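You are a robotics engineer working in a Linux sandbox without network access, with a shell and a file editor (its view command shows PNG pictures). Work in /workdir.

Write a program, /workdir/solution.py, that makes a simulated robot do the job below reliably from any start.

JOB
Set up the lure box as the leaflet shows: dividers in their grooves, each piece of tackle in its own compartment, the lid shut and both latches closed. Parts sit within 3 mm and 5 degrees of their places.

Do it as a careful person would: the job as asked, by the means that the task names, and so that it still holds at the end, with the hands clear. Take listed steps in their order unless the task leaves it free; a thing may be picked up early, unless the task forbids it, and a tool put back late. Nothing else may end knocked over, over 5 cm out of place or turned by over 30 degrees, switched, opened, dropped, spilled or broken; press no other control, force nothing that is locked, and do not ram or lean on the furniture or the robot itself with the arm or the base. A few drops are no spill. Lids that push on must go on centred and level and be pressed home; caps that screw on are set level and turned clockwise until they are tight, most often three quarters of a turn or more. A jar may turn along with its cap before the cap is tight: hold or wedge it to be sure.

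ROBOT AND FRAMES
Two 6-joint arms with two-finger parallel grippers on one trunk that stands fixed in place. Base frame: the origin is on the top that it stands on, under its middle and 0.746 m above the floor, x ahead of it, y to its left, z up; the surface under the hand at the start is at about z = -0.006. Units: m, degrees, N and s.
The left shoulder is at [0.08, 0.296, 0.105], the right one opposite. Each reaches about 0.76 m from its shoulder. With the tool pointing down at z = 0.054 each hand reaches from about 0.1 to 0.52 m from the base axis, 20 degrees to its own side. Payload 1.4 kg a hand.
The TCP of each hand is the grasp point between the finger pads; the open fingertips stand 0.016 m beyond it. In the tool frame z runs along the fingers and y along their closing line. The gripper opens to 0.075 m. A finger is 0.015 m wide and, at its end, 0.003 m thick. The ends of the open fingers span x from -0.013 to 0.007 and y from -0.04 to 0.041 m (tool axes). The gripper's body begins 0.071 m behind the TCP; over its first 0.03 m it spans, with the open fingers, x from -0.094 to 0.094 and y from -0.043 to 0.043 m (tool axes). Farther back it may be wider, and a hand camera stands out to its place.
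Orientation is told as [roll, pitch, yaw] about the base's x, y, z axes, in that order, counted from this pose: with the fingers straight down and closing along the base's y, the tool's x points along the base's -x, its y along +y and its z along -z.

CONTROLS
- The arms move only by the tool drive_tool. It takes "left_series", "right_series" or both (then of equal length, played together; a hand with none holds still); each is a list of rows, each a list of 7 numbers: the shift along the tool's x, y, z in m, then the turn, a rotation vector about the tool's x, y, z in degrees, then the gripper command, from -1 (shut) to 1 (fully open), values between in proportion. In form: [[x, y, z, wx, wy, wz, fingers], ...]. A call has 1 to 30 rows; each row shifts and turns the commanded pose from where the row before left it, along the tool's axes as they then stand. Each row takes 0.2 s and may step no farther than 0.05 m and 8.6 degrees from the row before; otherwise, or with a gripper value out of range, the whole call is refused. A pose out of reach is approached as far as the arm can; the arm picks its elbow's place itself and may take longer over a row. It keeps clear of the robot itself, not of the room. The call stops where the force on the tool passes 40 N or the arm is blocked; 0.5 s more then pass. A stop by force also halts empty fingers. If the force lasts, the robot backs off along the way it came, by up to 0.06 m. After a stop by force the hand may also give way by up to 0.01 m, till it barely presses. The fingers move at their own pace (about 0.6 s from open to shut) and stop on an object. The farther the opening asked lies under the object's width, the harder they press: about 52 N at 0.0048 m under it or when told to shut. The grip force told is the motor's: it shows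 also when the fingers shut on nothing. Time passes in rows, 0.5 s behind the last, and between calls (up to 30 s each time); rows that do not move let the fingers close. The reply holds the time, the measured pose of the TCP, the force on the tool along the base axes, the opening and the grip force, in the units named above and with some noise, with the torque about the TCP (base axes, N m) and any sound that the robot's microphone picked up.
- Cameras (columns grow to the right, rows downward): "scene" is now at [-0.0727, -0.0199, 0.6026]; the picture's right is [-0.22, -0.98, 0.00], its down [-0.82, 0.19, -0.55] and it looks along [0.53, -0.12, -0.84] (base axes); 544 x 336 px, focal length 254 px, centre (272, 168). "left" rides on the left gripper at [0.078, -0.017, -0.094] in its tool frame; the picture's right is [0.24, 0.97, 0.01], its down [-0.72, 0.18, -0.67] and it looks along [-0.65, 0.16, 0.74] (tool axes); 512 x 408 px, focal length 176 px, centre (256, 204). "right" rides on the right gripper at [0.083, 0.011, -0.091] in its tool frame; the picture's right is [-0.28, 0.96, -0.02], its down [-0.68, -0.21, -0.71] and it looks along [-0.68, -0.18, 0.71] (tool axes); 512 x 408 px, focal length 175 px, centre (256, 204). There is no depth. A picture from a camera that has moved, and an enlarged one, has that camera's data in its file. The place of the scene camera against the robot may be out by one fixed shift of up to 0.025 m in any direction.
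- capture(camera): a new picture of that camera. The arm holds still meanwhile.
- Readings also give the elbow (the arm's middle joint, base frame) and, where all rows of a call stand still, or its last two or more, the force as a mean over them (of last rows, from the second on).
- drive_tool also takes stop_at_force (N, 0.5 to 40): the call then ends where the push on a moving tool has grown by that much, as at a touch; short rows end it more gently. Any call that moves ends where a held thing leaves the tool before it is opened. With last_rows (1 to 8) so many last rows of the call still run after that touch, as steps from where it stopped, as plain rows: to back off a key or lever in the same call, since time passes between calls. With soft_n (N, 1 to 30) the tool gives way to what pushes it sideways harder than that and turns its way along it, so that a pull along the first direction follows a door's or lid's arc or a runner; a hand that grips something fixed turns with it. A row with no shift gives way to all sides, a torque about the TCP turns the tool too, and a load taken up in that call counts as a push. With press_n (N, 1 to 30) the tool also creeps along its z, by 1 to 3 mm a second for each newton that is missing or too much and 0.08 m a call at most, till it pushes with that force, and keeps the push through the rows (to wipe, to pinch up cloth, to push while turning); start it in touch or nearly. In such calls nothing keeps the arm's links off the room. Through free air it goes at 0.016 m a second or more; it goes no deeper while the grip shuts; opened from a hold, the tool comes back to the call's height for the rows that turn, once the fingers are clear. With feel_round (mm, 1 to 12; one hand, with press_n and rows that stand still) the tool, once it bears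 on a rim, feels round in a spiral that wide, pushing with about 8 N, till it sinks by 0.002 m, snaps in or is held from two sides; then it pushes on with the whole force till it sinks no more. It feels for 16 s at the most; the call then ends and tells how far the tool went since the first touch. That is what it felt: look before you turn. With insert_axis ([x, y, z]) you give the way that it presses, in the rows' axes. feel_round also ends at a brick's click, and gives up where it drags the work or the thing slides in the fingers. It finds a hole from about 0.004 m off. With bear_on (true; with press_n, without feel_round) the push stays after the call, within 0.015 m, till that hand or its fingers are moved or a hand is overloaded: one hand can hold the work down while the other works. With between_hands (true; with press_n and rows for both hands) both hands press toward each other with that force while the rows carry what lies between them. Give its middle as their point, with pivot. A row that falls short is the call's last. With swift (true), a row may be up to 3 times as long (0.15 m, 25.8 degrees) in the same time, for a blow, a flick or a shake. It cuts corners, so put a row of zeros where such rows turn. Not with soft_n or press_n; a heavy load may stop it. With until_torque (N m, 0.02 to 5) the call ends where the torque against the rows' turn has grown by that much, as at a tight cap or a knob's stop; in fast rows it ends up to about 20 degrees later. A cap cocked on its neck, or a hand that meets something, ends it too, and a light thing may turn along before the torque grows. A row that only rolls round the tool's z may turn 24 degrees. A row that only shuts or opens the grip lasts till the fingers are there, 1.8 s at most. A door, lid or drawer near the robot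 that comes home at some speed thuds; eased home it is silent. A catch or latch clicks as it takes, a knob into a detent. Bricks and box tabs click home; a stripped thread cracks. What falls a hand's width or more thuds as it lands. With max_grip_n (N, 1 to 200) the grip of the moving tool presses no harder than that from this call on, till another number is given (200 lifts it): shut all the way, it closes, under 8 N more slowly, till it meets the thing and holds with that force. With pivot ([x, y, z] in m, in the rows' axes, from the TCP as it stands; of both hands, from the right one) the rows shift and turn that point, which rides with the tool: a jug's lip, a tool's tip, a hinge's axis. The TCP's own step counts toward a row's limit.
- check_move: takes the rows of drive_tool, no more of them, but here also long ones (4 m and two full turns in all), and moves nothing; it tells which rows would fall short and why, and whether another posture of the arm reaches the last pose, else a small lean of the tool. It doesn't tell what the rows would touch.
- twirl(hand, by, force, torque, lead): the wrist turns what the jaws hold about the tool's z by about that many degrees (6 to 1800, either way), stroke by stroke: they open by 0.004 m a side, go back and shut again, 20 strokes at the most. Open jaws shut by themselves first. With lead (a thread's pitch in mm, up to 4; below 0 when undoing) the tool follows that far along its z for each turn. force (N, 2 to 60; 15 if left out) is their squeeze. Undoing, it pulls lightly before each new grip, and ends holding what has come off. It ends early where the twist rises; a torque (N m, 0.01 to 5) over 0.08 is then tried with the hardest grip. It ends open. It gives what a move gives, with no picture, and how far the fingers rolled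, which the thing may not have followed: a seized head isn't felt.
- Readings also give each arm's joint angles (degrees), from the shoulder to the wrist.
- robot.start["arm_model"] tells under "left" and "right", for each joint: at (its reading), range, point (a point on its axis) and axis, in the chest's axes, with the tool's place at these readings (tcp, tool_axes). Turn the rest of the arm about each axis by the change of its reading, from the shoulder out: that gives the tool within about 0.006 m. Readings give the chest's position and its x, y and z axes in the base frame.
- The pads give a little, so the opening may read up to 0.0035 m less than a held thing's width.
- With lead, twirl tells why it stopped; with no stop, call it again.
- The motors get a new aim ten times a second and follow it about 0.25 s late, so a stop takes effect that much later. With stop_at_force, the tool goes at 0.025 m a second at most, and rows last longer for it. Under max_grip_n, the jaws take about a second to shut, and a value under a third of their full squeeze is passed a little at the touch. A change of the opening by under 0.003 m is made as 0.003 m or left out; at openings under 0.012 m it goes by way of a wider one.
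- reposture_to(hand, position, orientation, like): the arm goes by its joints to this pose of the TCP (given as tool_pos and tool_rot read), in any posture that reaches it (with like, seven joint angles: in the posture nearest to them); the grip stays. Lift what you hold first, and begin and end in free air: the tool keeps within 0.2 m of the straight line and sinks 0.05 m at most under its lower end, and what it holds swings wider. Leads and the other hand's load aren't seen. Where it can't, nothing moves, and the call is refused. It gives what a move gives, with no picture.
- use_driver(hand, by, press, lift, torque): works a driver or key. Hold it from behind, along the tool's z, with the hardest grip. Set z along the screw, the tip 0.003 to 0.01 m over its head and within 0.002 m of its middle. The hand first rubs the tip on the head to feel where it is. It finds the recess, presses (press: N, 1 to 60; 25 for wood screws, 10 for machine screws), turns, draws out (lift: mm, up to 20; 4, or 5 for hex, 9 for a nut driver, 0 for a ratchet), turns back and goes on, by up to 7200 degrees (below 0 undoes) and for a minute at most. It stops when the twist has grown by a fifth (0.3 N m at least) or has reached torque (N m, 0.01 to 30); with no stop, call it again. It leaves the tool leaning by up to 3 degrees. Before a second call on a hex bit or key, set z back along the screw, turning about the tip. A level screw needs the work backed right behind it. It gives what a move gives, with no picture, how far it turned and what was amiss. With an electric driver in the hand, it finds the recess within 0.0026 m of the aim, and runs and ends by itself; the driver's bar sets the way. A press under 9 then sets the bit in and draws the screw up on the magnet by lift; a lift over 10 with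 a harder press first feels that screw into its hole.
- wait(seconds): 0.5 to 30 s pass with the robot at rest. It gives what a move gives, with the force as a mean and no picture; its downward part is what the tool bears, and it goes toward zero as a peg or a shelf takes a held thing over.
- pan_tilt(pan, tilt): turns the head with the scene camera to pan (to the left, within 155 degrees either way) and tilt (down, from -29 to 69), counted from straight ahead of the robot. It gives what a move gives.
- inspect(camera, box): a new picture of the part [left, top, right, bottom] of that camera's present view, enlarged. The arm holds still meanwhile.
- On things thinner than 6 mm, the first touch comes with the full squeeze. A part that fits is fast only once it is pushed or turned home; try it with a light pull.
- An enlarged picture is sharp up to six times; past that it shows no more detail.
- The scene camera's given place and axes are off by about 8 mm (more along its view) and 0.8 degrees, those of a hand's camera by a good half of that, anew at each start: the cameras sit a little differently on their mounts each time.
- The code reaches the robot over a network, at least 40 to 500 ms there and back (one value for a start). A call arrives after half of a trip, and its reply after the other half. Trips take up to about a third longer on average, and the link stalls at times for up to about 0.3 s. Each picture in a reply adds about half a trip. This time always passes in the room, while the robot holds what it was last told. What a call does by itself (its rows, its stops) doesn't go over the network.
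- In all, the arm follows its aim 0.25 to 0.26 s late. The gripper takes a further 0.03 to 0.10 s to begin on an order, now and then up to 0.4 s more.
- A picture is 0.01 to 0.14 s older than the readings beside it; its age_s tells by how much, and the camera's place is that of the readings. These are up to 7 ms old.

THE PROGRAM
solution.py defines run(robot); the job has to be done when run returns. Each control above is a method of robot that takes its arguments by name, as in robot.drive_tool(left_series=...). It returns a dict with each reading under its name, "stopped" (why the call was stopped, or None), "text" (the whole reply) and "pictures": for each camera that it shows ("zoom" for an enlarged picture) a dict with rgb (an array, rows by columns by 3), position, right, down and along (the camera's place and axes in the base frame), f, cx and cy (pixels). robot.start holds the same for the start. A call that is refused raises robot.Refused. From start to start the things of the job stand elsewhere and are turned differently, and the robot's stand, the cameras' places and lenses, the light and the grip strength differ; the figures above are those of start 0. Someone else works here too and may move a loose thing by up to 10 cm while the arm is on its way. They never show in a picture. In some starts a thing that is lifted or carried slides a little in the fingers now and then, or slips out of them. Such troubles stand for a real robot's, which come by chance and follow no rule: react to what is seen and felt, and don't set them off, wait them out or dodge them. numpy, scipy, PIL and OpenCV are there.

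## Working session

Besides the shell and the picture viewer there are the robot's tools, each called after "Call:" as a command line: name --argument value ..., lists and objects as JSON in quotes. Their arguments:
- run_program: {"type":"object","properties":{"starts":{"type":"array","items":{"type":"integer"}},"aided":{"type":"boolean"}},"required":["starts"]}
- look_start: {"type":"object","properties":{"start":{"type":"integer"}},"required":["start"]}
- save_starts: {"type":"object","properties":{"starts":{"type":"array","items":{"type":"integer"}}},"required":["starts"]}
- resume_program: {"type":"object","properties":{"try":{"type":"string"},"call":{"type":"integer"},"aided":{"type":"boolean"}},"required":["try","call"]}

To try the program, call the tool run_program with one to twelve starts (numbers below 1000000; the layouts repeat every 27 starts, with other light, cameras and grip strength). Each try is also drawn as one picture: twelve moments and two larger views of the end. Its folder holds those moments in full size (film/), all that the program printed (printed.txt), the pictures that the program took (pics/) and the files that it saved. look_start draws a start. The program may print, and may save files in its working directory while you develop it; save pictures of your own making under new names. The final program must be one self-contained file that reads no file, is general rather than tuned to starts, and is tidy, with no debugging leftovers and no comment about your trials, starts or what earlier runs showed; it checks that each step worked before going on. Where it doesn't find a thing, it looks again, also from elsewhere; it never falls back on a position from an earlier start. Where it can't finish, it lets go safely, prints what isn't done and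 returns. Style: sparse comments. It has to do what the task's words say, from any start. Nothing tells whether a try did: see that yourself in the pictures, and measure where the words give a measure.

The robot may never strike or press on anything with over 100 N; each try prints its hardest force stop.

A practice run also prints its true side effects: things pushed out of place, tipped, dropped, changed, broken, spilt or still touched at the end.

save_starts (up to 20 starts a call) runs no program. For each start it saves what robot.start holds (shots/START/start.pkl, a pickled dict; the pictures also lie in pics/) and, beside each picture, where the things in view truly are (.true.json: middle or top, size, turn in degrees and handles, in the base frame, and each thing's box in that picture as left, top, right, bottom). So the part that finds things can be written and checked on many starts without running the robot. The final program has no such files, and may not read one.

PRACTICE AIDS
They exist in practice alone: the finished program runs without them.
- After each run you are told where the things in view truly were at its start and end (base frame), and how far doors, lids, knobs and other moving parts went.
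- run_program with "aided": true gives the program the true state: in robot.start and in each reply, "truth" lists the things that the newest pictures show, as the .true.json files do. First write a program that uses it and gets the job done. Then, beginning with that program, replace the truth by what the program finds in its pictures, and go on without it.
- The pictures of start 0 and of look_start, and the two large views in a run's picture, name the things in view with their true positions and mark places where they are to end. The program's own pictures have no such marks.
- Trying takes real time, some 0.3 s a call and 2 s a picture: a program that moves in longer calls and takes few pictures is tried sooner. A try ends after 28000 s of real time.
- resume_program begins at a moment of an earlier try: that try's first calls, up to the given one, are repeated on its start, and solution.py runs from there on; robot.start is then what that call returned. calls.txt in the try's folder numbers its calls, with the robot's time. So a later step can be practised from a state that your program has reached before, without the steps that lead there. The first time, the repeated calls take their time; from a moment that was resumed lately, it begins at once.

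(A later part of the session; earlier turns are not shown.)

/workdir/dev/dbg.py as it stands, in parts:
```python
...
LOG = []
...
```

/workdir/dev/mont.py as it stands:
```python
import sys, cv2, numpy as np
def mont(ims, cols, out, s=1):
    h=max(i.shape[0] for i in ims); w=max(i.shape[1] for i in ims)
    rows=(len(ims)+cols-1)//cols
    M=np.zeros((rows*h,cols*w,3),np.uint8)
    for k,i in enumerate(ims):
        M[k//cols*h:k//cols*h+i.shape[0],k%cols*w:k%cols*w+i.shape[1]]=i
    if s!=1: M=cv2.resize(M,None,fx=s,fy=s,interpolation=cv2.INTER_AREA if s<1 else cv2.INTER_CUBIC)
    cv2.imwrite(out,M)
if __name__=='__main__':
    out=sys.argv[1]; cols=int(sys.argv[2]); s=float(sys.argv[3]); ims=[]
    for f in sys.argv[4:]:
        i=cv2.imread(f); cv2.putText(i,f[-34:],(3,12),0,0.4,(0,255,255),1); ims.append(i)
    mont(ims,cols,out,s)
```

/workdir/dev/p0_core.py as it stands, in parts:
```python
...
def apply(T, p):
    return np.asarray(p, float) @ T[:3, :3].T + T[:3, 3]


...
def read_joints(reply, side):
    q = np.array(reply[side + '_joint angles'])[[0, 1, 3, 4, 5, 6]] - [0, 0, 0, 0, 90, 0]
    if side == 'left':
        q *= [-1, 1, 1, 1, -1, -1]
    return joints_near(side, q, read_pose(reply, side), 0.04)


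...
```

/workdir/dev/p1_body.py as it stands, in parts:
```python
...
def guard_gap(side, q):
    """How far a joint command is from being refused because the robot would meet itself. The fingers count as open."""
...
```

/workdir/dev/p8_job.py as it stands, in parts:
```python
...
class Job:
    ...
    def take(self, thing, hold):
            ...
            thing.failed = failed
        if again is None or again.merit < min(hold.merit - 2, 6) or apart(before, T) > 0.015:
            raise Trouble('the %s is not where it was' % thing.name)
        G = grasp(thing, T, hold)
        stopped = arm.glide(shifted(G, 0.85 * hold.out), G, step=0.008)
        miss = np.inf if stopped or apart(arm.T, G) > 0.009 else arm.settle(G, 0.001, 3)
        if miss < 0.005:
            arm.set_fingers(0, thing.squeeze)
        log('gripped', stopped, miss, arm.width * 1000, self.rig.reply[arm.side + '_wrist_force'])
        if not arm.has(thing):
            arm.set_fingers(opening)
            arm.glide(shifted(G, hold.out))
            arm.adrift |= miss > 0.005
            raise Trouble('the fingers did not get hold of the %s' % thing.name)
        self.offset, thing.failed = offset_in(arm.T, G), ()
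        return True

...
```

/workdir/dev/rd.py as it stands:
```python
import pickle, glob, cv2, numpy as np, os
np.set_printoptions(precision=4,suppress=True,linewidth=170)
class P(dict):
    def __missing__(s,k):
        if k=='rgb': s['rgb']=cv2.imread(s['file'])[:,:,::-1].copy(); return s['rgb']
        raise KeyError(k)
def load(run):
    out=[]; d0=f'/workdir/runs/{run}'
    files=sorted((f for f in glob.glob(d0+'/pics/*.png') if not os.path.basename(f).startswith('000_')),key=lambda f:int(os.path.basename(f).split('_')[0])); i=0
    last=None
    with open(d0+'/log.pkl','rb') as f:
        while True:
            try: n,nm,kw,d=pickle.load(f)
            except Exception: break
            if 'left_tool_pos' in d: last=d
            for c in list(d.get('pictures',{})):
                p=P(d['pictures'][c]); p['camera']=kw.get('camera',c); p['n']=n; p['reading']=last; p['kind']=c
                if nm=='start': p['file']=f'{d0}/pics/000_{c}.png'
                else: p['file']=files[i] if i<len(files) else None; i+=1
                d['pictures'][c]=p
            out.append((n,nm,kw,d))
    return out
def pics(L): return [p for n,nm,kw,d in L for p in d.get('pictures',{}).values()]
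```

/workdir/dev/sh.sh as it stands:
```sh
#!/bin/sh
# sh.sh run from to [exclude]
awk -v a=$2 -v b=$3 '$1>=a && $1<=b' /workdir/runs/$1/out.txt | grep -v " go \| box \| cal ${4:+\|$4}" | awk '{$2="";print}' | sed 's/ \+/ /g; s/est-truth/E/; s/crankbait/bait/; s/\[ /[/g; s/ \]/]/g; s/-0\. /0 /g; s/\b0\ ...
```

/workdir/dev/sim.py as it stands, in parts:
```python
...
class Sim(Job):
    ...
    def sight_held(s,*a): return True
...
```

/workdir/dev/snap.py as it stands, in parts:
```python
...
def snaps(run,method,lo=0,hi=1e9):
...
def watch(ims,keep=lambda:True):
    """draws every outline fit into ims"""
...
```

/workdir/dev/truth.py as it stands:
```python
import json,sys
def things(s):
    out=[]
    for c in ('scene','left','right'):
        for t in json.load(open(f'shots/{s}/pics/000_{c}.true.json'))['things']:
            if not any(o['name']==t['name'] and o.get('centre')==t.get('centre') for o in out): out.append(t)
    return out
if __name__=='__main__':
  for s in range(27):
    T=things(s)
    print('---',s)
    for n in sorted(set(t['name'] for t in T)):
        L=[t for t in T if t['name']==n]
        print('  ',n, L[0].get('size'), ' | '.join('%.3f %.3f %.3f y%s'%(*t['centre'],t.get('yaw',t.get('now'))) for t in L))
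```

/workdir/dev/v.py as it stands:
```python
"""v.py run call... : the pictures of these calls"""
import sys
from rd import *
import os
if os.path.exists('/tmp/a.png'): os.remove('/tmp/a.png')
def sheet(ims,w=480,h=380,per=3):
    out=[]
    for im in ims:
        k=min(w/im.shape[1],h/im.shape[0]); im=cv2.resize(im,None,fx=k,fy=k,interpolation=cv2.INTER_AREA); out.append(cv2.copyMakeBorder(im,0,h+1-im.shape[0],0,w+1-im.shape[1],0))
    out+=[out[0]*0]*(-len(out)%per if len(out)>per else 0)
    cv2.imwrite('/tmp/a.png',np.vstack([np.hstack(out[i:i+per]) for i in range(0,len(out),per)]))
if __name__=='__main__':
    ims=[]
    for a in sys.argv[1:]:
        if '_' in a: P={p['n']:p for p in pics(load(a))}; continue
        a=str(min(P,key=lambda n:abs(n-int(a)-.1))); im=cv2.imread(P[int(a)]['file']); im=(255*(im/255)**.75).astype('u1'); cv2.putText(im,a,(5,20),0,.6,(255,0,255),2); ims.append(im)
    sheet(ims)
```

```bash
cd /workdir/dev; ./sh.sh 040_start302 368 388 "found" | cut -c1-140;  ./sh.sh 040_start302 430 500 "found" | cut -c1-140 | head -30; python3 v.py 040_start302 365 388 424 436 443 500
```

```text
368 held 0.605 [0.9 -0.4 0.6 0 0 -0.] E [0.7 0.4 -0.1] tilt 1
374 hover [0.568 -0.006 44.828]
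375 down 0.031 [1.839 0.551 1.538] [0.3, -0.1, 3.1]
376 down 0.014 [0.187 0.484 -0.978] [0.1, -1.4, 1.9]
377 down 0.003 [0.348 0.998 1.264] [0.2, -0.8, 3.0]
384 set [1.385 -0.041 2.96]
388 seat red bobber 0.417 [5.2 9.3 0 0 0 0.] E [-3.4 -0.8 1.] tilt 42
388 plan red bobber 7.663 10.614 4.676
430 gripped 0.000 31.600 [-3.5, -6.5, -1.5]
434 held 0.501 [-0.3 0.2 1.6 0 0 0.] E [-3. -1.7 0.3] tilt 5
436 TROUBLE the red bobber does not come down onto the table
436 plan red bobber 3.545 10.614 -inf
436 stopover 5.352 [0.48 -0.28 -0.004]
439 held 0.479 [-0.5 -0.2 -0.1 0 0 0.] E [-4.1 -1.1 0.9] tilt 6
442 plan red bobber 14.000 10.614 13.031
445 sight 0.696
445 take red bobber 13.550 right (-15, 0, 0) 13.550 moved [-0.3 5.1 0 0 0 0.] E [-3.3 -1.5 -0.]
451 gripped 0.002 29.800 [6.8, 1.1, -0.3]
458 held 0.622 [0.1 -0.6 0.6 0 0 0.] E [0.6 0.5 0.4] tilt 1
464 hover [0.173 -0.497 43.211]
465 down 0.031 [1.501 0.523 1.537] [0.7, -0.8, 4.0]
466 down 0.014 [0.822 0.49 2.17] [1.7, 0.6, 3.1]
467 down 0.003 [0.561 0.557 2.03] [1.0, 0.7, 1.3]
468 set [0.142 0.462 1.109]
472 seat red bobber 0.773 [0.8 0.8 0 0 0 0.] E [0.6 1.1 -0.]
472 == stow the split shot tub
472 plan split shot tub 14.000 13.550 16.260
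475 sight 0.681
475 take split shot tub 13.550 right (-15, 0, 0) 13.550 moved [-1. 2.5 0.1 0 0 0.] E [-0.5 2.3 -0.2]
481 gripped 0.000 30.400 [-4.9, -2.8, -0.3]
488 held 0.710 [0.8 -0.1 0.7 0 0 -0.] E [-1.4 0.5 0.]
494 hover [-0.216 -0.622 43.55]
495 down 0.031 [-0.576 -0.686 -0.138] [1.4, 0.1, 2.5]
496 down 0.014 [0.342 -0.242 -0.327] [0.7, -0.3, 2.6]
497 down 0.003 [-0.214 1.35 -0.502] [0.6, -0.6, 2.3]
```

View /tmp/a.png

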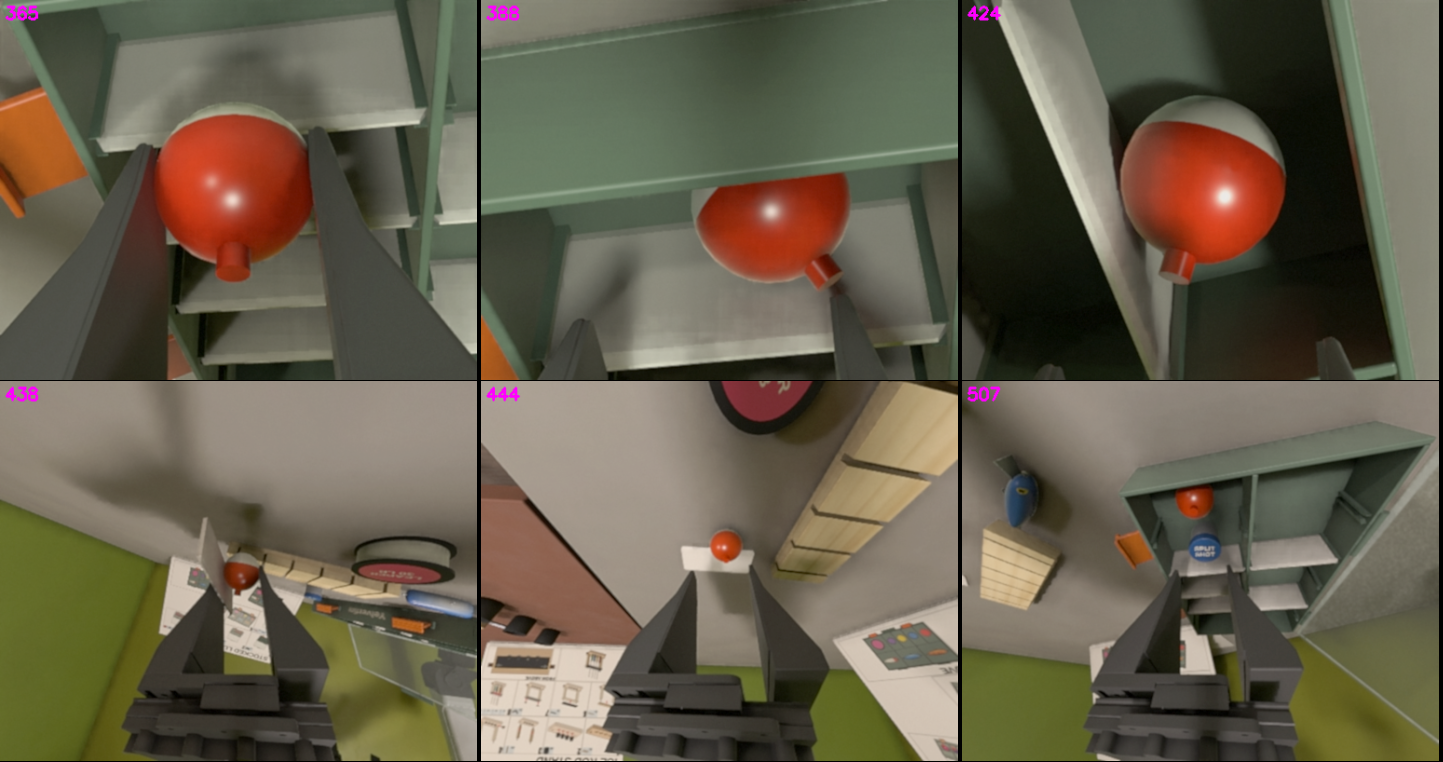

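```bash
cd /workdir/dev; cat k14.py; python3 k14.py 040_start302 376 387 bobber | cut -c1-200; ./sh.sh 040_start304 335 420 "found\|hover\|down 0.0[01]\|home\| set " | cut -c1-150 | head -40
```

```text
from lib import *
import sys
L=load(sys.argv[1])
for i in range(int(sys.argv[2]),int(sys.argv[3])):
    e=L[i]; r=e[3]
    tr=[t for t in (r.get('truth') or []) if sys.argv[4] in t['name']] if r.get('pictures') else []
    print(i,e[1],r.get('right_tool_pos'),r.get('right_tool_rot'),r.get('right_gripper_width'),r.get('right_grip_force'),r.get('heard') or '',r.get('stopped') or '',[{k:v for k,v in t.items() if k not in('name','box','size')} for t in tr])
376 drive_tool [0.2152, -0.0064, 0.0328] [-0.6, -12.1, 45.0] 0.0296 14.0   []
377 drive_tool [0.2148, -0.0059, 0.0241] [-0.6, -12.1, 45.1] 0.0296 14.0   []
378 drive_tool [0.2165, -0.0081, 0.0202] [-0.7, -11.9, 44.9] 0.0296 14.4   []
379 drive_tool [0.2173, -0.0072, 0.0211] [-0.5, -12.2, 44.6] 0.0296 13.8   []
380 drive_tool [0.2174, -0.0074, 0.0211] [-0.6, -12.3, 44.5] 0.0296 14.3   []
381 drive_tool [0.2174, -0.0082, 0.021] [-0.7, -12.1, 44.5] 0.0296 14.7   []
382 drive_tool [0.2174, -0.0083, 0.021] [-0.7, -12.1, 44.5] 0.0296 15.3   []
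383 drive_tool [0.2166, -0.0096, 0.021] [-0.8, -11.8, 44.5] 0.0296 14.5   []
384 drive_tool [0.2179, -0.0067, 0.0232] [-0.6, -12.3, 44.4] 0.0296 14.0   []
385 drive_tool [0.2189, -0.0047, 0.024] [-0.5, -12.7, 44.4] 0.0376 0.0   []
386 drive_tool [0.2192, -0.0065, 0.0632] [-0.5, -12.5, 44.4] 0.0376 0.0   []
338 stopover 10.723 [0.42 -0.48 -0.001]
342 sight 0.682
342 take yellow bobber 13.100 right (-30, 0, 0) 13.100 moved [0.9 -3.4 0.3 0 0 0.] E [4.1 -1.5 0.1]
347 gripped 0.001 29.900 [3.7, 0.1, -0.2]
351 held 0.551 [8.9 2.6 -1. 0 -36.6 0.] E [-1. 0.6 -5.9]
351 TROUBLE the yellow bobber has turned in the fingers
351 plan yellow bobber 13.100 8.011 -inf
351 stopover 10.729 [0.36 -0.44 -0.001]
354 held 0.446 [-4.7 -0.1 -2. 0 0 0.] E [-8.8 -4.6 -6.1] tilt 40
357 plan yellow bobber 14.000 8.011 10.167
360 sight 0.083
```

```bash
cd /workdir/dev; awk '$1>=528 && $1<=566' ../runs/040_start307/out.txt | grep -v "found\| box " | cut -c1-200 | head -40; sed -n '/^class Space/,$p' p4_rig.py
```

```text
530 771 go right [137. -22. 149.  47.  32. -72.] 29 None
532 771 sight 0.404
532 771 take orange crankbait 1.973 right (30, -15, 180) 0.536 moved [ 0.8  1.2  0.1  0.   0.  -1.4] est-truth [-2.4  2.  -0. ] yaw -1.1 tilt 0
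538 777 gripped None 0.001 18.900 [0.9, -1.8, 3.2]
543 788 BARRED right hand would fall short: row 11, 12, 13, 14, 15, 16, 17, 18, 19, 20, 21, 22, 23, 27, 28, 29, 30 (row 11: the arm would meet the robot's body; short by 0.008 m and 2.0 degrees; anoth
543 788 go right [-125.    0.   65.   75.    0.    0.] 51 it would meet the robot
544 794 SHORT arm can: row 24 (row 24: the arm would meet the robot's body; short by 0.016 m and 3.0
544 794 go right [-125.    0.   65.   75.    0.    0.] 26 it would meet the robot
545 794 BARRED right hand would fall short: row 2, 3, 4, 5, 6, 7, 8, 9, 10, 11, 12, 13, 14, 15, 16, 17, 18, 19, 20, 21, 22, 23, 24, 25, 26, 27, 28, 29, 30 (row 2: the arm would meet the robot's body; 
545 794 go right [-125.    0.   65.   75.    0.    0.] 21 it would meet the robot
546 799 SHORT arm can: row 18 (row 18: the arm would meet the robot's body; short by 0.027 m and 6.0
546 799 go right [-125.    0.   65.   75.    0.    0.] 20 it would meet the robot
547 801 SHORT arm can: row 4 (row 4: the arm would meet the robot's body; short by 0.012 m and 5.0
547 801 go right [-125.    0.   65.   75.    0.    0.] 19 it would meet the robot
548 803 SHORT arm can: row 2 (row 2: the arm would meet the robot's body; short by 0.026 m and 5.0
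548 803 go right [-125.    0.   65.   75.    0.    0.] 31 it would meet the robot
548 803 TROUBLE there is no free way for the right arm
548 803 plan orange crankbait 1.973 14.000 -inf
548 803 stopover 4.609 [ 0.32 -0.42  0.  ]
549 804 SHORT arm can: row 1 (row 1: the arm would meet the robot's body; short by 0.015 m and 6.0
549 804 go right [-125.    0.   65.   75.    0.    0.] 29 it would meet the robot
550 806 SHORT arm can: row 2 (row 2: the arm would meet the robot's body; short by 0.028 m and 4.0
550 806 go right [-125.    0.   65.   75.    0.    0.] 17 it would meet the robot
551 807 SHORT arm can: row 1 (row 1: the arm would meet the robot's body; short by 0.019 m and 6.0
551 807 go right [-125.    0.   65.   75.    0.    0.] 31 it would meet the robot
552 809 SHORT arm can: row 2 (row 2: the arm would meet the robot's body; short by 0.018 m and 6.0
552 809 go right [-125.    0.   65.   75.    0.    0.] 31 it would meet the robot
553 811 SHORT arm can: row 2 (row 2: the arm would meet the robot's body; short by 0.019 m and 6.0
553 811 go right [-125.    0.   65.   75.    0.    0.] 31 it would meet the robot
554 813 SHORT arm can: row 2 (row 2: the arm would meet the robot's body; short by 0.018 m and 6.0
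554 813 go right [-125.    0.   65.   75.    0.    0.] 31 it would meet the robot
554 813 TROUBLE there is no free way for the right arm
554 813 plan orange crankbait 1.973 14.000 -inf
554 813 stopover 4.609 [ 0.32 -0.42  0.  ]
555 815 SHORT arm can: row 2 (row 2: the arm would meet the robot's body; short by 0.018 m and 6.0
555 815 go right [-125.    0.   65.   75.    0.    0.] 31 it would meet the robot
556 817 SHORT arm can: row 2 (row 2: the arm would meet the robot's body; short by 0.018 m and 6.0
556 817 go right [-125.    0.   65.   75.    0.    0.] 31 it would meet the robot
557 819 SHORT arm can: row 2 (row 2: the arm would meet the robot's body; short by 0.019 m and 6.0
557 819 go right [-125.    0.   65.   75.    0.    0.] 31 it would meet the robot
class Space:
    """Where one arm is free to be, with its fingers opened to width and a load (balls in the tool's frame).

    Fingers and load may come nearer to the table, at the height floor, by dip.
    """

    frame, travel = Solids(FRAME), np.array([0.01, 0.01, 0.008, 0.005, 0.004, 0.0025])

    def __init__(self, arm, blocks, floor, width, load=None, dip=0.0):
        self.side, self.stand, self.errors, self.shunned, self.solids = arm.side, arm.stand, arm.errors, arm.shunned, Solids(blocks)
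        parts = hand_parts(arm.side, width)
        tips = np.vstack(parts[:2] + ([] if load is None else [load]))
        self.hand = np.vstack([tips] + parts[2:4] + [p + [0, 0, 0, 0.002] for p in parts[4:]])
        self.floor = floor - dip * (np.arange(len(self.hand) + 3) < len(tips))

    def gaps(self, q):
        """The least distances to the room and to the robot itself."""
        T, (wrist, forearm, upper) = link_parts(self.side, q, self.stand)
        hand = np.vstack([moved(T, self.hand), wrist + [0, 0, 0, 0.005]])
        room = min((hand[:, 2] - hand[:, 3] - self.floor).min(), self.solids.clearance(hand))
        if room < -0.003:
            return room, 0.0
        own = min(1.5 * guard_gap(self.side, q - self.errors) + 0.002, self.frame.clearance(hand))
        for far in [norm((q - shunned) * self.travel) for shunned in self.shunned]:
            own = min(own - 0.003 * (far < 0.04), 0.4 * far - 0.004)
        return min(room, self.solids.clearance(np.vstack([forearm, upper[1:]])) - 0.005), own

    def clearance(self, q):
        room, own = self.gaps(q)
        return min(room, own - 0.004)

    def passes(self, a, b, need):
        """Whether the straight way between two joint settings keeps need(q) clear."""
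        length, s = np.abs(b - a) @ self.travel + 1e-9, 0.0
        while s < length:
            q = a + (b - a) * s / length
            room = self.clearance(q)
            if room < need(q):
                return False
            s += max(0.008, room)
        return True

    def route(self, a, b, margin, trail=()):
        """Joint waypoints from a to b, or None. The way may be tighter near its ends and back along the trail that led to a."""
        if self.gaps(b)[1] < -0.003:
            return None
        ends = [(q, fk(self.side, q), self.clearance(q) - 0.002) for q in (a, b)]

        def need(q):
            p = fk(self.side, q)[:3, 3]
            return min(margin, *(room + 0.15 * norm(p - T[:3, 3]) for _, T, room in ends))

        if self.passes(a, b, need):
            return [a, b]
        rng = np.random.default_rng(1)
        trees = [[(a, None)], [(b, None)]]
        for q in reversed(trail):
            if self.passes(q, trees[0][-1][0], lambda q: min(need(q), 0.005)):
                trees[0].append((q, trees[0][-1]))
        low = np.array([min(a[0], b[0]) - 25, -50, 40, 0, -50, -115])
        high = np.array([max(a[0], b[0]) + 25, 60, 130, 86, 50, 115])
        for turn in range(500):
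            goal, tips = np.clip(rng.uniform(low, high), Q_LOW + 4, Q_HIGH - 4), [None, None]
            for k in (turn % 2, 1 - turn % 2):
                node = min(trees[k], key=lambda n: np.abs(n[0] - goal) @ [2, 2, 2, 1, 1, 0.5])
                while node[0] is not goal:
                    d = goal - node[0]
                    q = goal if np.abs(d).max() <= 15 else node[0] + d * 15 / np.abs(d).max()
                    if not self.passes(q, node[0], need):
                        break
                    node = (q, node)
                    trees[k].append(node)
                tips[k], goal = node, node[0]
            if tips[0][0] is tips[1][0]:
                halves = [[], []]
                for half, node in zip(halves, tips):
                    while node:
                        half.append(node[0])
                        node = node[1]
                return self.shortened(halves[0][::-1] + halves[1][1:], need, rng)
        return None

    def shortened(self, way, need, rng):
        for _ in range(25):
            i, j = np.sort(rng.integers(len(way), size=2))
            if j > i + 1 and self.passes(way[i], way[j], need):
                way[i:j + 1] = np.linspace(way[i], way[j], j - i + 1)
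        return way


class Arm:
    """One arm. Poses and joint angles are true ones; the errors of the readings and the friction are made up for."""

    PLAY = np.array([0.18, 0.05, 0.0, 0.03, 0.08, 0.05])
    STIFFNESS = rad([80, 80, 80, 10, 10, 10])
    adrift, trail = False, []  #D

    def __init__(self, rig, side):
        self.rig, self.side = rig, side
        self.command = read_pose(rig.reply, side)
        self.read = read_joints(rig.reply, side)
        self.aim, self.links, self.sense = self.read.copy(), self.read.copy(), np.zeros(6)
        self.opening, self.calibrated, self.adrift, self.refused, self.shunned, self.trail = OPEN, False, False, None, [], []
        self.parked = np.array([-125.0, 0, 65, 75, 0, 0] if side == 'right' else [self.read[0], *RAISED])
        self.update(self.read)

    def update(self, read):
        self.read, self.width = read, self.rig.reply[self.side + '_gripper_width']
        self.links = np.clip(self.links, read - self.PLAY, read + self.PLAY)

    @property
    def q(self):
        return self.links + self.rig.known.joint_errors(self.side, weight_torques(self.side, self.links))

    @property
    def errors(self):
        return self.rig.known.joint_errors(self.side, np.array([0, 8, 5.5, 0.1, 0, 0]))

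    @property
    def stand(self):
        return self.rig.known.stand(self.side)

    @property
    def T(self):
        return self.tool(self.q)

    @property
    def other(self):
        return self.rig.arms['left' if self.side == 'right' else 'right']

    def tool(self, q):
        return self.stand @ fk(self.side, q)

    def parts(self, q=None):
        T, links = link_parts(self.side, self.q if q is None else q, self.stand)
        return [moved(T, part) for part in hand_parts(self.side, self.width)] + links

    def solve(self, T, margin=1.0):
        q = ik(self.side, inv(self.stand) @ T)
        if q is None:
            return None
        read = q - self.errors
        return q if (read > Q_LOW + margin).all() and (read < Q_HIGH - margin).all() and read[2] > 21 + margin else None

    def aim_for(self, q, sense):
        """The joint command under which the arm, coming in these senses, rests at q."""
        torques = weight_torques(self.side, q)
        friction = np.array([0.4, 0.3, 0.2, 0.6, 0.5, 0.55]) + np.array([0, 0.1, 0.12, 0.35, 0.5, 0]) * np.abs(torques)
        sag = np.array([0, 0.02, 0.02, 0.3, 0.55, 0]) * torques
        return q - self.rig.known.joint_errors(self.side, torques) + sense * (friction + self.PLAY) - sag

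    def rows(self, poses):
        """Rows for these poses, rounded as the robot rounds them, and the commands before and after each."""
        rows, commands = [], [self.command]
        for T in poses:
            D = inv(commands[-1]) @ T
            shift, turn = D[:3, 3].round(4), deg(rotvec(D[:3, :3])).round(2)
            rows.append(np.r_[shift, turn, 2 * self.opening / OPEN - 1].tolist())
            commands.append(commands[-1] @ pose(shift, rot(rad(turn))))
        return {self.side + '_series': rows}, commands

    def send(self, aims, step=0.04, rest=1, **options):
        """Drives through joint commands. Returns why the call was stopped, or None."""
        last, before = self.aim, fk(self.side, self.aim) if aims else self.command
        poses = between(self.command, before, int(apart(self.command, before) / 0.004 + 1.9))[1:]
        visited = [last] * len(poses)
        for aim in aims:
            aim = np.clip(aim, np.maximum(Q_LOW + 0.1, [-180, -180, 18, -180, -180, -180]), Q_HIGH - 0.1)
            for n in range(1, 400):
                part = [fk(self.side, q) for q in np.linspace(last, aim, n + 1)[1:]]
                moves = np.array([gap(A, B) for A, B in zip([before] + part, part)])
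                if norm(moves[:, :3], axis=1).max() < step and deg(norm(moves[:, 3:], axis=1)).max() < min(8.3, step * 300):
                    break
            poses, visited = poses + part, visited + list(np.linspace(last, aim, n + 1)[1:])
            last, before = aim, part[-1]
        space = Space(self, [around(part) for part in self.other.parts()], -1.0, OPEN)
        guard = min([guard_gap(self.side, q) for q in visited], default=1)
        tight = guard < 0.025 or any(space.gaps(q)[0] < 0.044 for q in visited[::-2])
        poses, visited = poses + [before] * rest, visited + [last] * rest
        for first in range(0, len(poses), 30):
            rows, commands = self.rows(poses[first:first + 30])
            short = tight and re.search(r'fall short: rows? (\d+)', self.rig.call('check_move', **rows)['text'])
            if short:
                log('BARRED', self.rig.robot.last_text[:200])
                self.refused = visited[first + int(short.group(1)) - 1]
                return BARRED
            reply = self.rig.call('drive_tool', **rows, **options)
            short = re.search(r'arm can: rows? (\d+).*?short by ([\d.]+) m and ([\d.]+)', reply['text'])
            self.adrift |= bool(short or reply['stopped'] or guard < 0.004)
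            if reply['stopped']:
                self.command, self.aim, self.sense = read_pose(reply, self.side), self.read.copy(), np.zeros(6)
                return reply['stopped']
            if short:
                log('SHORT', short.group(0))
                A, B = commands[int(short.group(1)) - 1:][:2]
                left = (float(short.group(2)) + 0.1 * rad(float(short.group(3)))) / (norm(gap(A, B).reshape(2, 3), axis=1) @ [1, 0.1] + 1e-6)
                self.command, self.aim, self.sense = nudged(A, gap(A, B) * max(0, 1 - left)), self.read.copy(), np.zeros(6)
                self.refused = visited[first + int(short.group(1)) - 1]
                return BARRED
            self.command, self.aim = commands[-1], visited[first + len(commands) - 2]
        return None

    def anchor(self):
        """Rows count from the robot's last command. This sets it anew, where rows may have been cut short."""
        turn = Rotation.from_matrix(self.command[:3, :3] @ DOWN.T).as_euler('xyz', degrees=True).round(1)
        self.command, self.adrift = pose(self.command[:3, 3].round(4), rz(turn[2]) @ ry(turn[1]) @ rx(turn[0]) @ DOWN), False
        self.rig.call('reposture_to', hand=self.side, position=self.command[:3, 3].tolist(), orientation=turn.tolist(),
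                      like=self.rig.reply[self.side + '_joint angles'])

    def follow(self, way, step=0.04, **options):
        aims, last = [], self.q
        passed = np.vstack([last] + [np.linspace(a, b, 40) for a, b in zip([last] + way, way)])
        for q in way:
            going = np.abs(q - last) > 0.06
            self.sense = np.where(going, np.sign(q - last), self.sense)
            last = np.where(going, q, last)
            aims.append(self.aim_for(q, self.sense))
        stopped = self.send(aims, step, **options)
        if stopped == BARRED:
            self.shunned.append(passed[np.argmin(norm((passed - self.refused) * Space.travel, axis=1))])
        return stopped

    def glide(self, *poses, step=0.01, start=None, **options):
        """Moves along straight lines through these poses, as far as they are in reach."""
        way = []
        for A, B in zip((self.T if start is None else start,) + poses, poses):
            move = gap(A, B)
            n = int(max(norm(move[:3]) / 0.008, deg(norm(move[3:])) / 3)) + 1
            way += [self.solve(nudged(A, move * k / n), -3.0) for k in range(1, n + 1)]
        return self.follow(list(itertools.takewhile(lambda q: q is not None, way)), step, **options)

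    def settle(self, T, within=0.0007, tries=5):
        """Works off what the friction has left of a move. Returns the distance that remains."""
        for attempt in range(tries + 1):
            miss = gap(self.T, T)
            if attempt == tries or (norm(miss[:3]) < within and norm(miss[3:]) < within * 15):
                return norm(miss[:3])
            weight = np.array([1, 1, 1, 0.08, 0.08, 0.08])
            J = jacobian(self.side, self.q) * weight[:, None]
            moving = np.ones(6, bool)
            for least in (0.05, 0.1, None):
                turn = np.linalg.solve((J * moving).T @ (J * moving) + np.eye(6) * 0.0004 ** 2, (J * moving).T @ (weight * miss))
                if least:
                    moving &= np.abs(turn) > least
            sense = np.where(moving, np.sign(turn), self.sense)
            usual = self.aim_for(self.q + turn, sense)
            aim = np.where(sense == self.sense, np.clip(self.aim + turn, usual - 0.7, usual + 0.7), usual - 0.15 * sense)
            self.sense = sense
            if self.send([aim]):
                return norm(gap(self.T, T)[:3])

    def give(self, q, point, force):
        """By how much the joints yield when a point of the tool pushes with this force."""
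        return deg(jacobian(self.side, q)).T @ np.r_[force, np.cross(fk(self.side, q)[:3, :3] @ point, force)] / self.STIFFNESS

    def press(self, T, point, force):
        """Stays at T while a point of the tool pushes with this force. The soft joints are loaded so that it does not skid."""
        q = self.solve(T, -5)
        q = self.q if q is None else q
        give = self.give(q, point, force)
        self.sense = np.where(np.abs(give * self.STIFFNESS) > 1, np.sign(give), 0.0)
        aim = self.aim_for(q, self.sense)
        stopped = self.send([aim, aim + give], 0.004, rest=3)
        if stopped == BARRED:
            self.shunned.append(q)
        return stopped

    def set_fingers(self, opening, force=None):
        self.opening = float(np.clip(opening, 0, OPEN))
        self.send([], rest=1, **({} if force is None else {'max_grip_n': force}))
        for _ in range(3):
            before = self.width
            if abs(before - self.opening) < 0.001:
                break
            self.send([], rest=2)
            if abs(self.width - before) < 0.0005:
                break

    def has(self, thing):
        return self.opening == 0 and max(0.0006, 0.7 * thing.width - 0.002) < self.width < 1.2 * thing.width + 0.002


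class Rig:
    def __init__(self, robot):
        self.robot, self.reply = robot, robot.start
        self.known = Calibration(robot.start)
        self.arms = {side: Arm(self, side) for side in ('right', 'left')}
        self.lenses = dict(robot.start['pictures'])
        self.able, self.sounds = list(self.arms.values()), []

    def call(self, name, **arguments):
        reply = getattr(self.robot, name)(**arguments)
        if reply.get('heard'):
            self.sounds.append(str(reply['heard']))
        if 'right_tool_pos' in reply:
            self.reply = reply
            for arm in self.arms.values():
                arm.update(read_joints(reply, arm.side))
        return reply

    def view(self, camera, pic, white=None):
        view = View(pic, None)
        view.camera, view.told = camera, camera_pose(pic)
        if camera != 'scene':
            arm = self.arms[camera]
            arm.update(joints_near(camera, arm.read, view.told @ inv(self.known.mount[camera]), 0.5))
            view.q = arm.links
        view.T = self.known.camera(view)
        for side, arm in self.arms.items():
            for k, part in enumerate(arm.parts()):
                if side != camera or k != 6:
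                    view.hide(part, 0.002 if side == camera and k < 6 else 0.008)
        for solid in FRAME:
            view.hide(corners(solid))
        view.white = table_colour(view) if white is None else white
        return view

    def wide(self, camera):
        self.lenses[camera] = self.call('capture', camera=camera)['pictures'][camera]
        return self.view(camera, self.lenses[camera])

    def turn_head(self, pan, tilt):
        self.call('pan_tilt', pan=float(np.clip(pan, -150, 150)), tilt=float(np.clip(tilt, 0, 68)))
        return self.wide('scene')

    def close_up(self, whole, points, tiles=1):
        """An enlarged picture of these points in the latest wide view, put together from up to so many tiles."""
        left, top, w, h = cv2.boundingRect(whole.paint(np.zeros_like(whole.hidden), points))
        span, middle = np.array([w, h]), np.array([left + w / 2, top + h / 2])
        grids = [np.array([i, j]) for i in (1, 2, 3) for j in (1, 2, 3) if i * j <= tiles]
        grid = min(grids, key=lambda g: max(1 / 6, ((span / g + 2) / whole.size).max()) * g.prod() ** 0.15)
        share = max(((span / grid + 2) / whole.size).max(), 1 / 6)
        if min(w, h) < 2 or share > 0.85:
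            return whole
        size = np.round(whole.size * share).astype(int)
        total = np.minimum((size - 2) * grid + 2, whole.size)
        corner = np.clip(np.round(middle - total / 2), 0, whole.size - total).astype(int)
        mosaic = None
        for i, j in np.ndindex(*grid):
            at = corner + (total - size) * [i, j] // np.maximum(grid - 1, 1)
            tile = self.call('inspect', camera=whole.camera, box=np.r_[at, at + size].tolist())['pictures']['zoom']
            gain = (whole.rgb[at[1]:at[1] + size[1], at[0]:at[0] + size[0]].mean((0, 1)) + 1) / (np.mean(tile['rgb'], (0, 1)) + 1)
            if mosaic is None:
                shape = tuple((total * tile['f'] / whole.f).astype(int))
                mosaic = dict(tile, rgb=np.zeros(shape[::-1] + (3,), np.float32))
            A = np.float32([[1, 0, mosaic['cx'] - tile['cx']], [0, 1, mosaic['cy'] - tile['cy']]])
            here = cv2.warpAffine(np.ones(tile['rgb'].shape[:2], np.float32), A, shape) > 0.01
            mosaic['rgb'][here] = cv2.warpAffine(np.float32(tile['rgb'] * gain), A, shape, borderMode=cv2.BORDER_REPLICATE)[here]
        view = self.view(whole.camera, mosaic, whole.white)
        view.T = whole.T @ inv(whole.told) @ view.told
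        return view
```

```bash
cd /workdir/dev; cat > k15.py <<'E'
from lib import *
L=load(sys.argv[1]); side=sys.argv[4] if len(sys.argv)>4 else 'right'
for i in range(int(sys.argv[2]),int(sys.argv[3])):
    e=L[i]; r=e[3]; t=r['text']; rows=e[2].get(side+'_series',[])
    if side+'_tool_pos' in r:
        q=read_joints(r,side); print(i,e[1],len(rows),r[side+'_tool_pos'],q.round(0),'guard %.0f'%(1e3*guard_gap(side,q)),r[side+'_wrist_force'],(re.findall(r'arm can:.*',t) or [''])[0][:210])
    else: print(i,e[1],len(rows),t[-170:].replace('\n',' ') if e[1]=='check_move' else '')
E
python3 k15.py 040_start307 528 552; python3 k15.py 040_start307 680 687
```

```text
528 drive_tool 30 [0.0386, -0.0924, 0.0689] [131. -23. 146.  46.  32. -63.] guard 20 [0.4, 0.9, 2.5] 
529 check_move 5 every row is in reach
530 drive_tool 5 [0.0234, -0.0946, 0.0617] [137. -22. 149.  45.  33. -71.] guard 14 [1.1, 0.8, 2.7] 
531 capture 0 
532 inspect 0 
533 check_move 8 every row is in reach
534 drive_tool 8 [0.0229, -0.0934, 0.0271] [137. -16. 153.  35.  33. -69.] guard 2 [0.6, 1.4, 3.3] 
535 check_move 2 every row is in reach
536 drive_tool 2 [0.024, -0.0935, 0.026] [137. -15. 153.  34.  33. -69.] guard 1 [-0.6, -4.1, 5.9] 
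537 drive_tool 1 [0.0228, -0.0924, 0.0255] [137. -15. 153.  34.  33. -70.] guard 0 [0.9, -3.1, 4.6] 
538 drive_tool 2 [0.0228, -0.0924, 0.0255] [137. -15. 153.  34.  33. -70.] guard 0 [0.9, -1.8, 3.2] 
539 check_move 7 every row is in reach
540 drive_tool 7 [0.0248, -0.0933, 0.061] [136. -21. 148.  45.  33. -70.] guard 12 [-1.2, 0.4, -4.5] 
541 check_move 30 every row is in reach
542 drive_tool 30 [-0.3409, -0.0669, 0.361] [144.  12.  56.  54.  -6.  43.] guard 43 [0.1, -2.1, -2.5] 
543 check_move 30 , 18, 19, 20, 21, 22, 23, 27, 28, 29, 30 (row 11: the arm would meet the robot's body; short by 0.008 m and 2.0 degrees; another posture of the arm reaches the last pose)
544 drive_tool 30 [-0.2139, -0.1095, 0.6239] [130. -13.  63.  19. -19.  57.] guard 74 [-0.8, -1.2, -5.5] arm can: row 24 (row 24: the arm would meet the robot's body; short by 0.016 m and 3.0 degrees)
545 check_move 30 20, 21, 22, 23, 24, 25, 26, 27, 28, 29, 30 (row 2: the arm would meet the robot's body; short by 0.01 m and 4.0 degrees; another posture of the arm reaches the last pose)
546 drive_tool 30 [-0.1075, -0.0891, 0.6667] [109. -20.  63.  14. -20.  54.] guard 125 [-1.4, -0.7, -0.1] arm can: row 18 (row 18: the arm would meet the robot's body; short by 0.027 m and 6.0 degrees)
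547 drive_tool 30 [-0.1091, -0.0817, 0.6635] [109. -19.  63.  15. -20.  52.] guard 119 [0.3, -1.5, -6.1] arm can: row 4 (row 4: the arm would meet the robot's body; short by 0.012 m and 5.0 degrees)
548 drive_tool 30 [-0.109, -0.0818, 0.6636] [109. -19.  63.  15. -20.  52.] guard 120 [-0.1, -0.3, -2.1] arm can: row 2 (row 2: the arm would meet the robot's body; short by 0.026 m and 5.0 degrees)
549 drive_tool 30 [-0.109, -0.0818, 0.6636] [109. -19.  63.  15. -20.  52.] guard 120 [-0.1, -0.8, -3.2] arm can: row 1 (row 1: the arm would meet the robot's body; short by 0.015 m and 6.0 degrees)
550 drive_tool 30 [-0.109, -0.0818, 0.6636] [109. -19.  63.  15. -20.  52.] guard 120 [-0.5, -0.4, -2.6] arm can: row 2 (row 2: the arm would meet the robot's body; short by 0.028 m and 4.0 degrees)
551 drive_tool 30 [-0.109, -0.0818, 0.6636] [109. -19.  63.  15. -20.  52.] guard 120 [-1.0, -0.6, -2.9] arm can: row 1 (row 1: the arm would meet the robot's body; short by 0.019 m and 6.0 degrees)
680 check_move 30 5, 16, 17, 18, 19, 20, 21, 22, 23, 24, 25 (row 8: the arm would meet the robot's body; short by 0.012 m and 2.0 degrees; another posture of the arm reaches the last pose)
681 check_move 30 5, 16, 17, 18, 19, 20, 21, 22, 23, 24, 25 (row 8: the arm would meet the robot's body; short by 0.012 m and 2.0 degrees; another posture of the arm reaches the last pose)
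682 check_move 30 5, 16, 17, 18, 19, 20, 21, 22, 23, 24, 25 (row 8: the arm would meet the robot's body; short by 0.012 m and 2.0 degrees; another posture of the arm reaches the last pose)
683 check_move 30 5, 16, 17, 18, 19, 20, 21, 22, 23, 24, 25 (row 8: the arm would meet the robot's body; short by 0.012 m and 2.0 degrees; another posture of the arm reaches the last pose)
684 check_move 30 5, 16, 17, 18, 19, 20, 21, 22, 23, 24, 25 (row 8: the arm would meet the robot's body; short by 0.012 m and 2.0 degrees; another posture of the arm reaches the last pose)
685 check_move 30 5, 16, 17, 18, 19, 20, 21, 22, 23, 24, 25 (row 8: the arm would meet the robot's body; short by 0.012 m and 2.0 degrees; another posture of the arm reaches the last pose)
686 check_move 30 5, 16, 17, 18, 19, 20, 21, 22, 23, 24, 25 (row 8: the arm would meet the robot's body; short by 0.012 m and 2.0 degrees; another posture of the arm reaches the last pose)
```

```bash
cd /workdir/dev; python3 k14.py 040_start304 340 362 bobber | cut -c1-420 | sed "s/{'centre': \[0.2[0-9]*, -0.0[^}]*}//"; ./sh.sh 040_start304 360 700 "hover\|down 0.0[01]\|home\| set \|NO SL" | cut -c1-150 | head -32; python3 v.py 040_start304 342 351 354 359 360 717
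```

```text
340 drive_tool [0.6215, -0.2867, 0.0626] [-0.6, -33.5, 1.4] 0.0455 0.0   []
341 capture None None None None   [, {'centre': [0.625, -0.296, 0.014], 'yaw': -123.0, 'tilt': 0, 'foot_top_z': [-0.003, 0.031]}]
342 inspect None None None None   [, {'centre': [0.625, -0.296, 0.014], 'yaw': -123.0, 'tilt': 0, 'foot_top_z': [-0.003, 0.031]}]
343 drive_tool [0.6224, -0.3008, 0.0282] [-1.4, -33.5, 1.7] 0.0455 0.0   []
344 drive_tool [0.6212, -0.3007, 0.0237] [-1.4, -33.2, 1.7] 0.0455 0.0   []
345 drive_tool [0.6217, -0.3006, 0.0277] [-1.3, -33.5, 1.8] 0.0455 0.1   []
346 drive_tool [0.6219, -0.3001, 0.0283] [-1.2, -33.5, 1.9] 0.0299 12.4   []
347 drive_tool [0.6219, -0.3001, 0.0283] [-1.2, -33.5, 1.9] 0.0299 12.7   []
348 drive_tool [0.6208, -0.2964, 0.0628] [-1.4, -33.5, 1.8] 0.0299 12.4   []
349 drive_tool [0.4117, -0.4939, 0.0617] [-4.0, -32.5, 3.0] 0.0299 13.2   []
350 capture None None None None   [, {'centre': [0.419, -0.485, 0.05], 'yaw': -124.0, 'tilt': 0, 'foot_top_z': [0.033, 0.067]}]
351 inspect None None None None   [, {'centre': [0.419, -0.485, 0.05], 'yaw': -124.0, 'tilt': 0, 'foot_top_z': [0.033, 0.067]}]
352 drive_tool [0.357, -0.4477, 0.0552] [-1.5, 8.1, 2.0] 0.0299 12.6   []
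353 capture None None None None   [, {'centre': [0.36, -0.444, 0.05], 'yaw': -116.0, 'tilt': 40, 'foot_top_z': [0.023, 0.077]}]
354 inspect None None None None   [, {'centre': [0.36, -0.444, 0.05], 'yaw': -116.0, 'tilt': 40, 'foot_top_z': [0.023, 0.077]}]
355 drive_tool [0.3657, -0.4543, 0.0247] [-1.7, 3.7, 1.4] 0.0299 12.7   []
356 drive_tool [0.3654, -0.4543, 0.0239] [-1.6, 3.9, 1.8] 0.038 0.1   []
357 drive_tool [0.3639, -0.4539, 0.0525] [-1.5, 4.2, 1.8] 0.038 0.1   []
358 drive_tool [0.3539, -0.4525, 0.0601] [-2.7, -17.4, 2.3] 0.0449 0.0   []
359 capture None None None None   [, {'centre': [0.389, -0.444, 0.011], 'yaw': -72.0, 'tilt': 107, 'foot_top_z': [-0.015, 0.036]}]
360 inspect None None None None   [, {'centre': [0.389, -0.444, 0.011], 'yaw': -72.0, 'tilt': 107, 'foot_top_z': [-0.015, 0.036]}]
361 pan_tilt [0.3543, -0.453, 0.0604] [-2.8, -17.5, 2.3] 0.0449 0.1   []
360 sight 0.083
469 TROUBLE the yellow bobber is not where it was
469 plan yellow bobber 14.000 8.011 10.167
472 sight 0.237
555 TROUBLE the yellow bobber is not where it was
555 plan yellow bobber 14.000 8.011 10.167
557 found blue bait [0.151 0.113 -0.] 91.441 0.916 0.116
558 sight 0.012
641 TROUBLE the yellow bobber is not where it was
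641 plan yellow bobber 14.000 8.011 10.167
645 sight 0.024
645 found yellow bobber [0.373 -0.442 0.017] 175.220 0.901 0.611
645 take yellow bobber 13.550 right (-15, 0, 240) moved [13.2 -2.1 17.8 0 106. 2.6] E [1.5 -1. -1.4] tilt 107
645 TROUBLE the yellow bobber is not where it was
645 plan yellow bobber -inf 8.011 -inf
658 TROUBLE the yellow bobber is out of reach
658 plan yellow bobber -inf 8.011 -inf
670 TROUBLE the yellow bobber is out of reach
670 plan yellow bobber -inf 8.011 -inf
682 TROUBLE the yellow bobber is out of reach
682 plan yellow bobber -inf 8.011 -inf
694 TROUBLE the yellow bobber is out of reach
694 plan yellow bobber -inf 8.011 -inf
```

View /tmp/a.png

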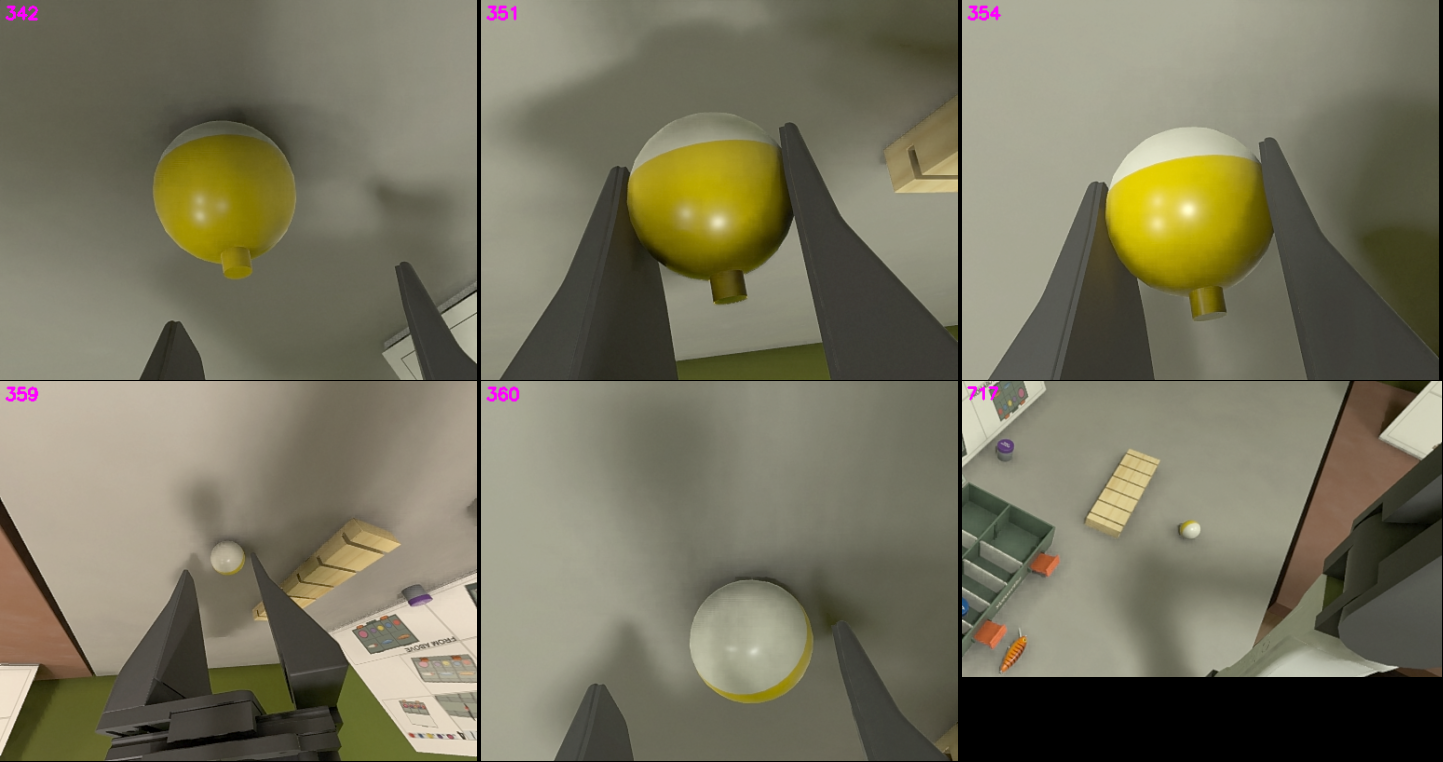

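```bash
cd /workdir/dev; cat b8.py; python3 snap.py 040_start304 040_start302; cat > t1.py <<'E'
from snap import *
from v import sheet
ims=[]; lib.LOG[:]=[print]
i,job,args=list(snaps('040_start304','sight_held',345,351))[-1]; job.rig.robot.i=i
old=lib.match; watch(ims); m2=lib.match
def m(views,parts,T,sigma,screens=(),pivot=(0,0,0)):
    T1,q=m2(views,parts,T,sigma,screens,pivot); print(((apply(T1,pivot))*1e3).round(1),round(T1[2,2],2),round(q,2)); return T1,q
lib.match=m
try: job.sight_held(*args)
except Trouble as e: print(e)
sheet([ims[0],ims[9],ims[16],ims[21]],400,320,4)
E
python3 t1.py
```

```text
"""held fits, new against logged; hover fits with free height"""
from snap import *
import re,time
def one(run):
    old={int(m[0]):m[1] for m in re.findall(r'^(\d+) \d+ held (.*)$',open(f'/workdir/runs/{run}/out.txt').read(),re.M)}; out=[]; res=[]
    lib.LOG[:]=[out.append]
    for i,job,(th,hold,*over) in snaps(run,'sight_held'):
        out.clear(); t=time.time(); o0=job.offset
        try: job.sight_held(th,hold,*(over or [True]))
        except (Trouble,Replay.End,KeyError) as e: pass
        c=job.rig.robot.i; new=[l[5:] for l in out if l.startswith('held')]
        if new and c in old: res.append((run,c,th.name,hold[2:5],old[c],new[0],gap(o0,job.offset),time.time()-t))
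    return res
if __name__=='__main__':
    from multiprocessing import Pool
    with Pool(2,maxtasksperchild=1) as P: R=sum(P.map(one,sys.argv[1:],1),[])
    pickle.dump(R,open('/tmp/b8.pkl','wb'))
    vec=lambda s:np.array(re.search(r'\[([^]]*)\]',s).group(1).split(),float)
    print(len(R),np.mean([r[-1] for r in R]))
    for r in R:
        d=vec(r[4])-vec(r[5])
        if norm(d[:3])>1.5 or norm(d[3:])>2.5: print(re.sub(' +',' ','%s %d %s %s\n   %s\n   %s'%r[:6]).replace('est-truth','E').replace('\n',' |'))
040_start304 721 722 133
040_start302 884 885 208
[ 418.1 -481.3   43.4] 1.0 0.33
[ 426.5 -482.5   58.9] 1.0 0.25
[ 432.  -481.9   58.4] 1.0 0.21
[ 430.6 -481.8   40.5] 1.0 0.31
[ 422.2 -482.2   59.4] 1.0 0.25
[ 421.  -481.8   42.8] 1.0 0.32
[ 426.7 -482.6   41.3] 1.0 0.33
[ 413.  -481.3   46.4] 1.0 0.27
[ 418.1 -481.3   43.4] 1.0 0.33
[ 423.3 -482.3   42. ] 1.0 0.33
[ 410.  -480.1   45.5] 1.0 0.3
[ 415.3 -481.5   44. ] 1.0 0.32
[ 420.6 -481.9   42.6] 1.0 0.33
[ 407.6 -479.7   46.1] 1.0 0.29
[ 412.3 -480.6   44.8] 1.0 0.31
[ 413.7 -479.8   35.8] 1.0 0.19
[ 420.9 -478.3   44. ] 0.8 0.55
[ 419.6 -481.7   46.1] 0.89 0.21
[ 419.8 -481.6   45.8] 0.98 0.26
[ 418.6 -482.1   43.4] 0.98 0.39
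[ 419.4 -482.    43. ] 0.91 0.38
[ 420.  -482.4   43.6] 0.82 0.27
held 0.551 [  8.9   2.6  -1.    0.  -36.6   0. ] est-truth [-1.   0.6 -5.9] yaw 0.0 tilt 0
the yellow bobber has turned in the fingers
```

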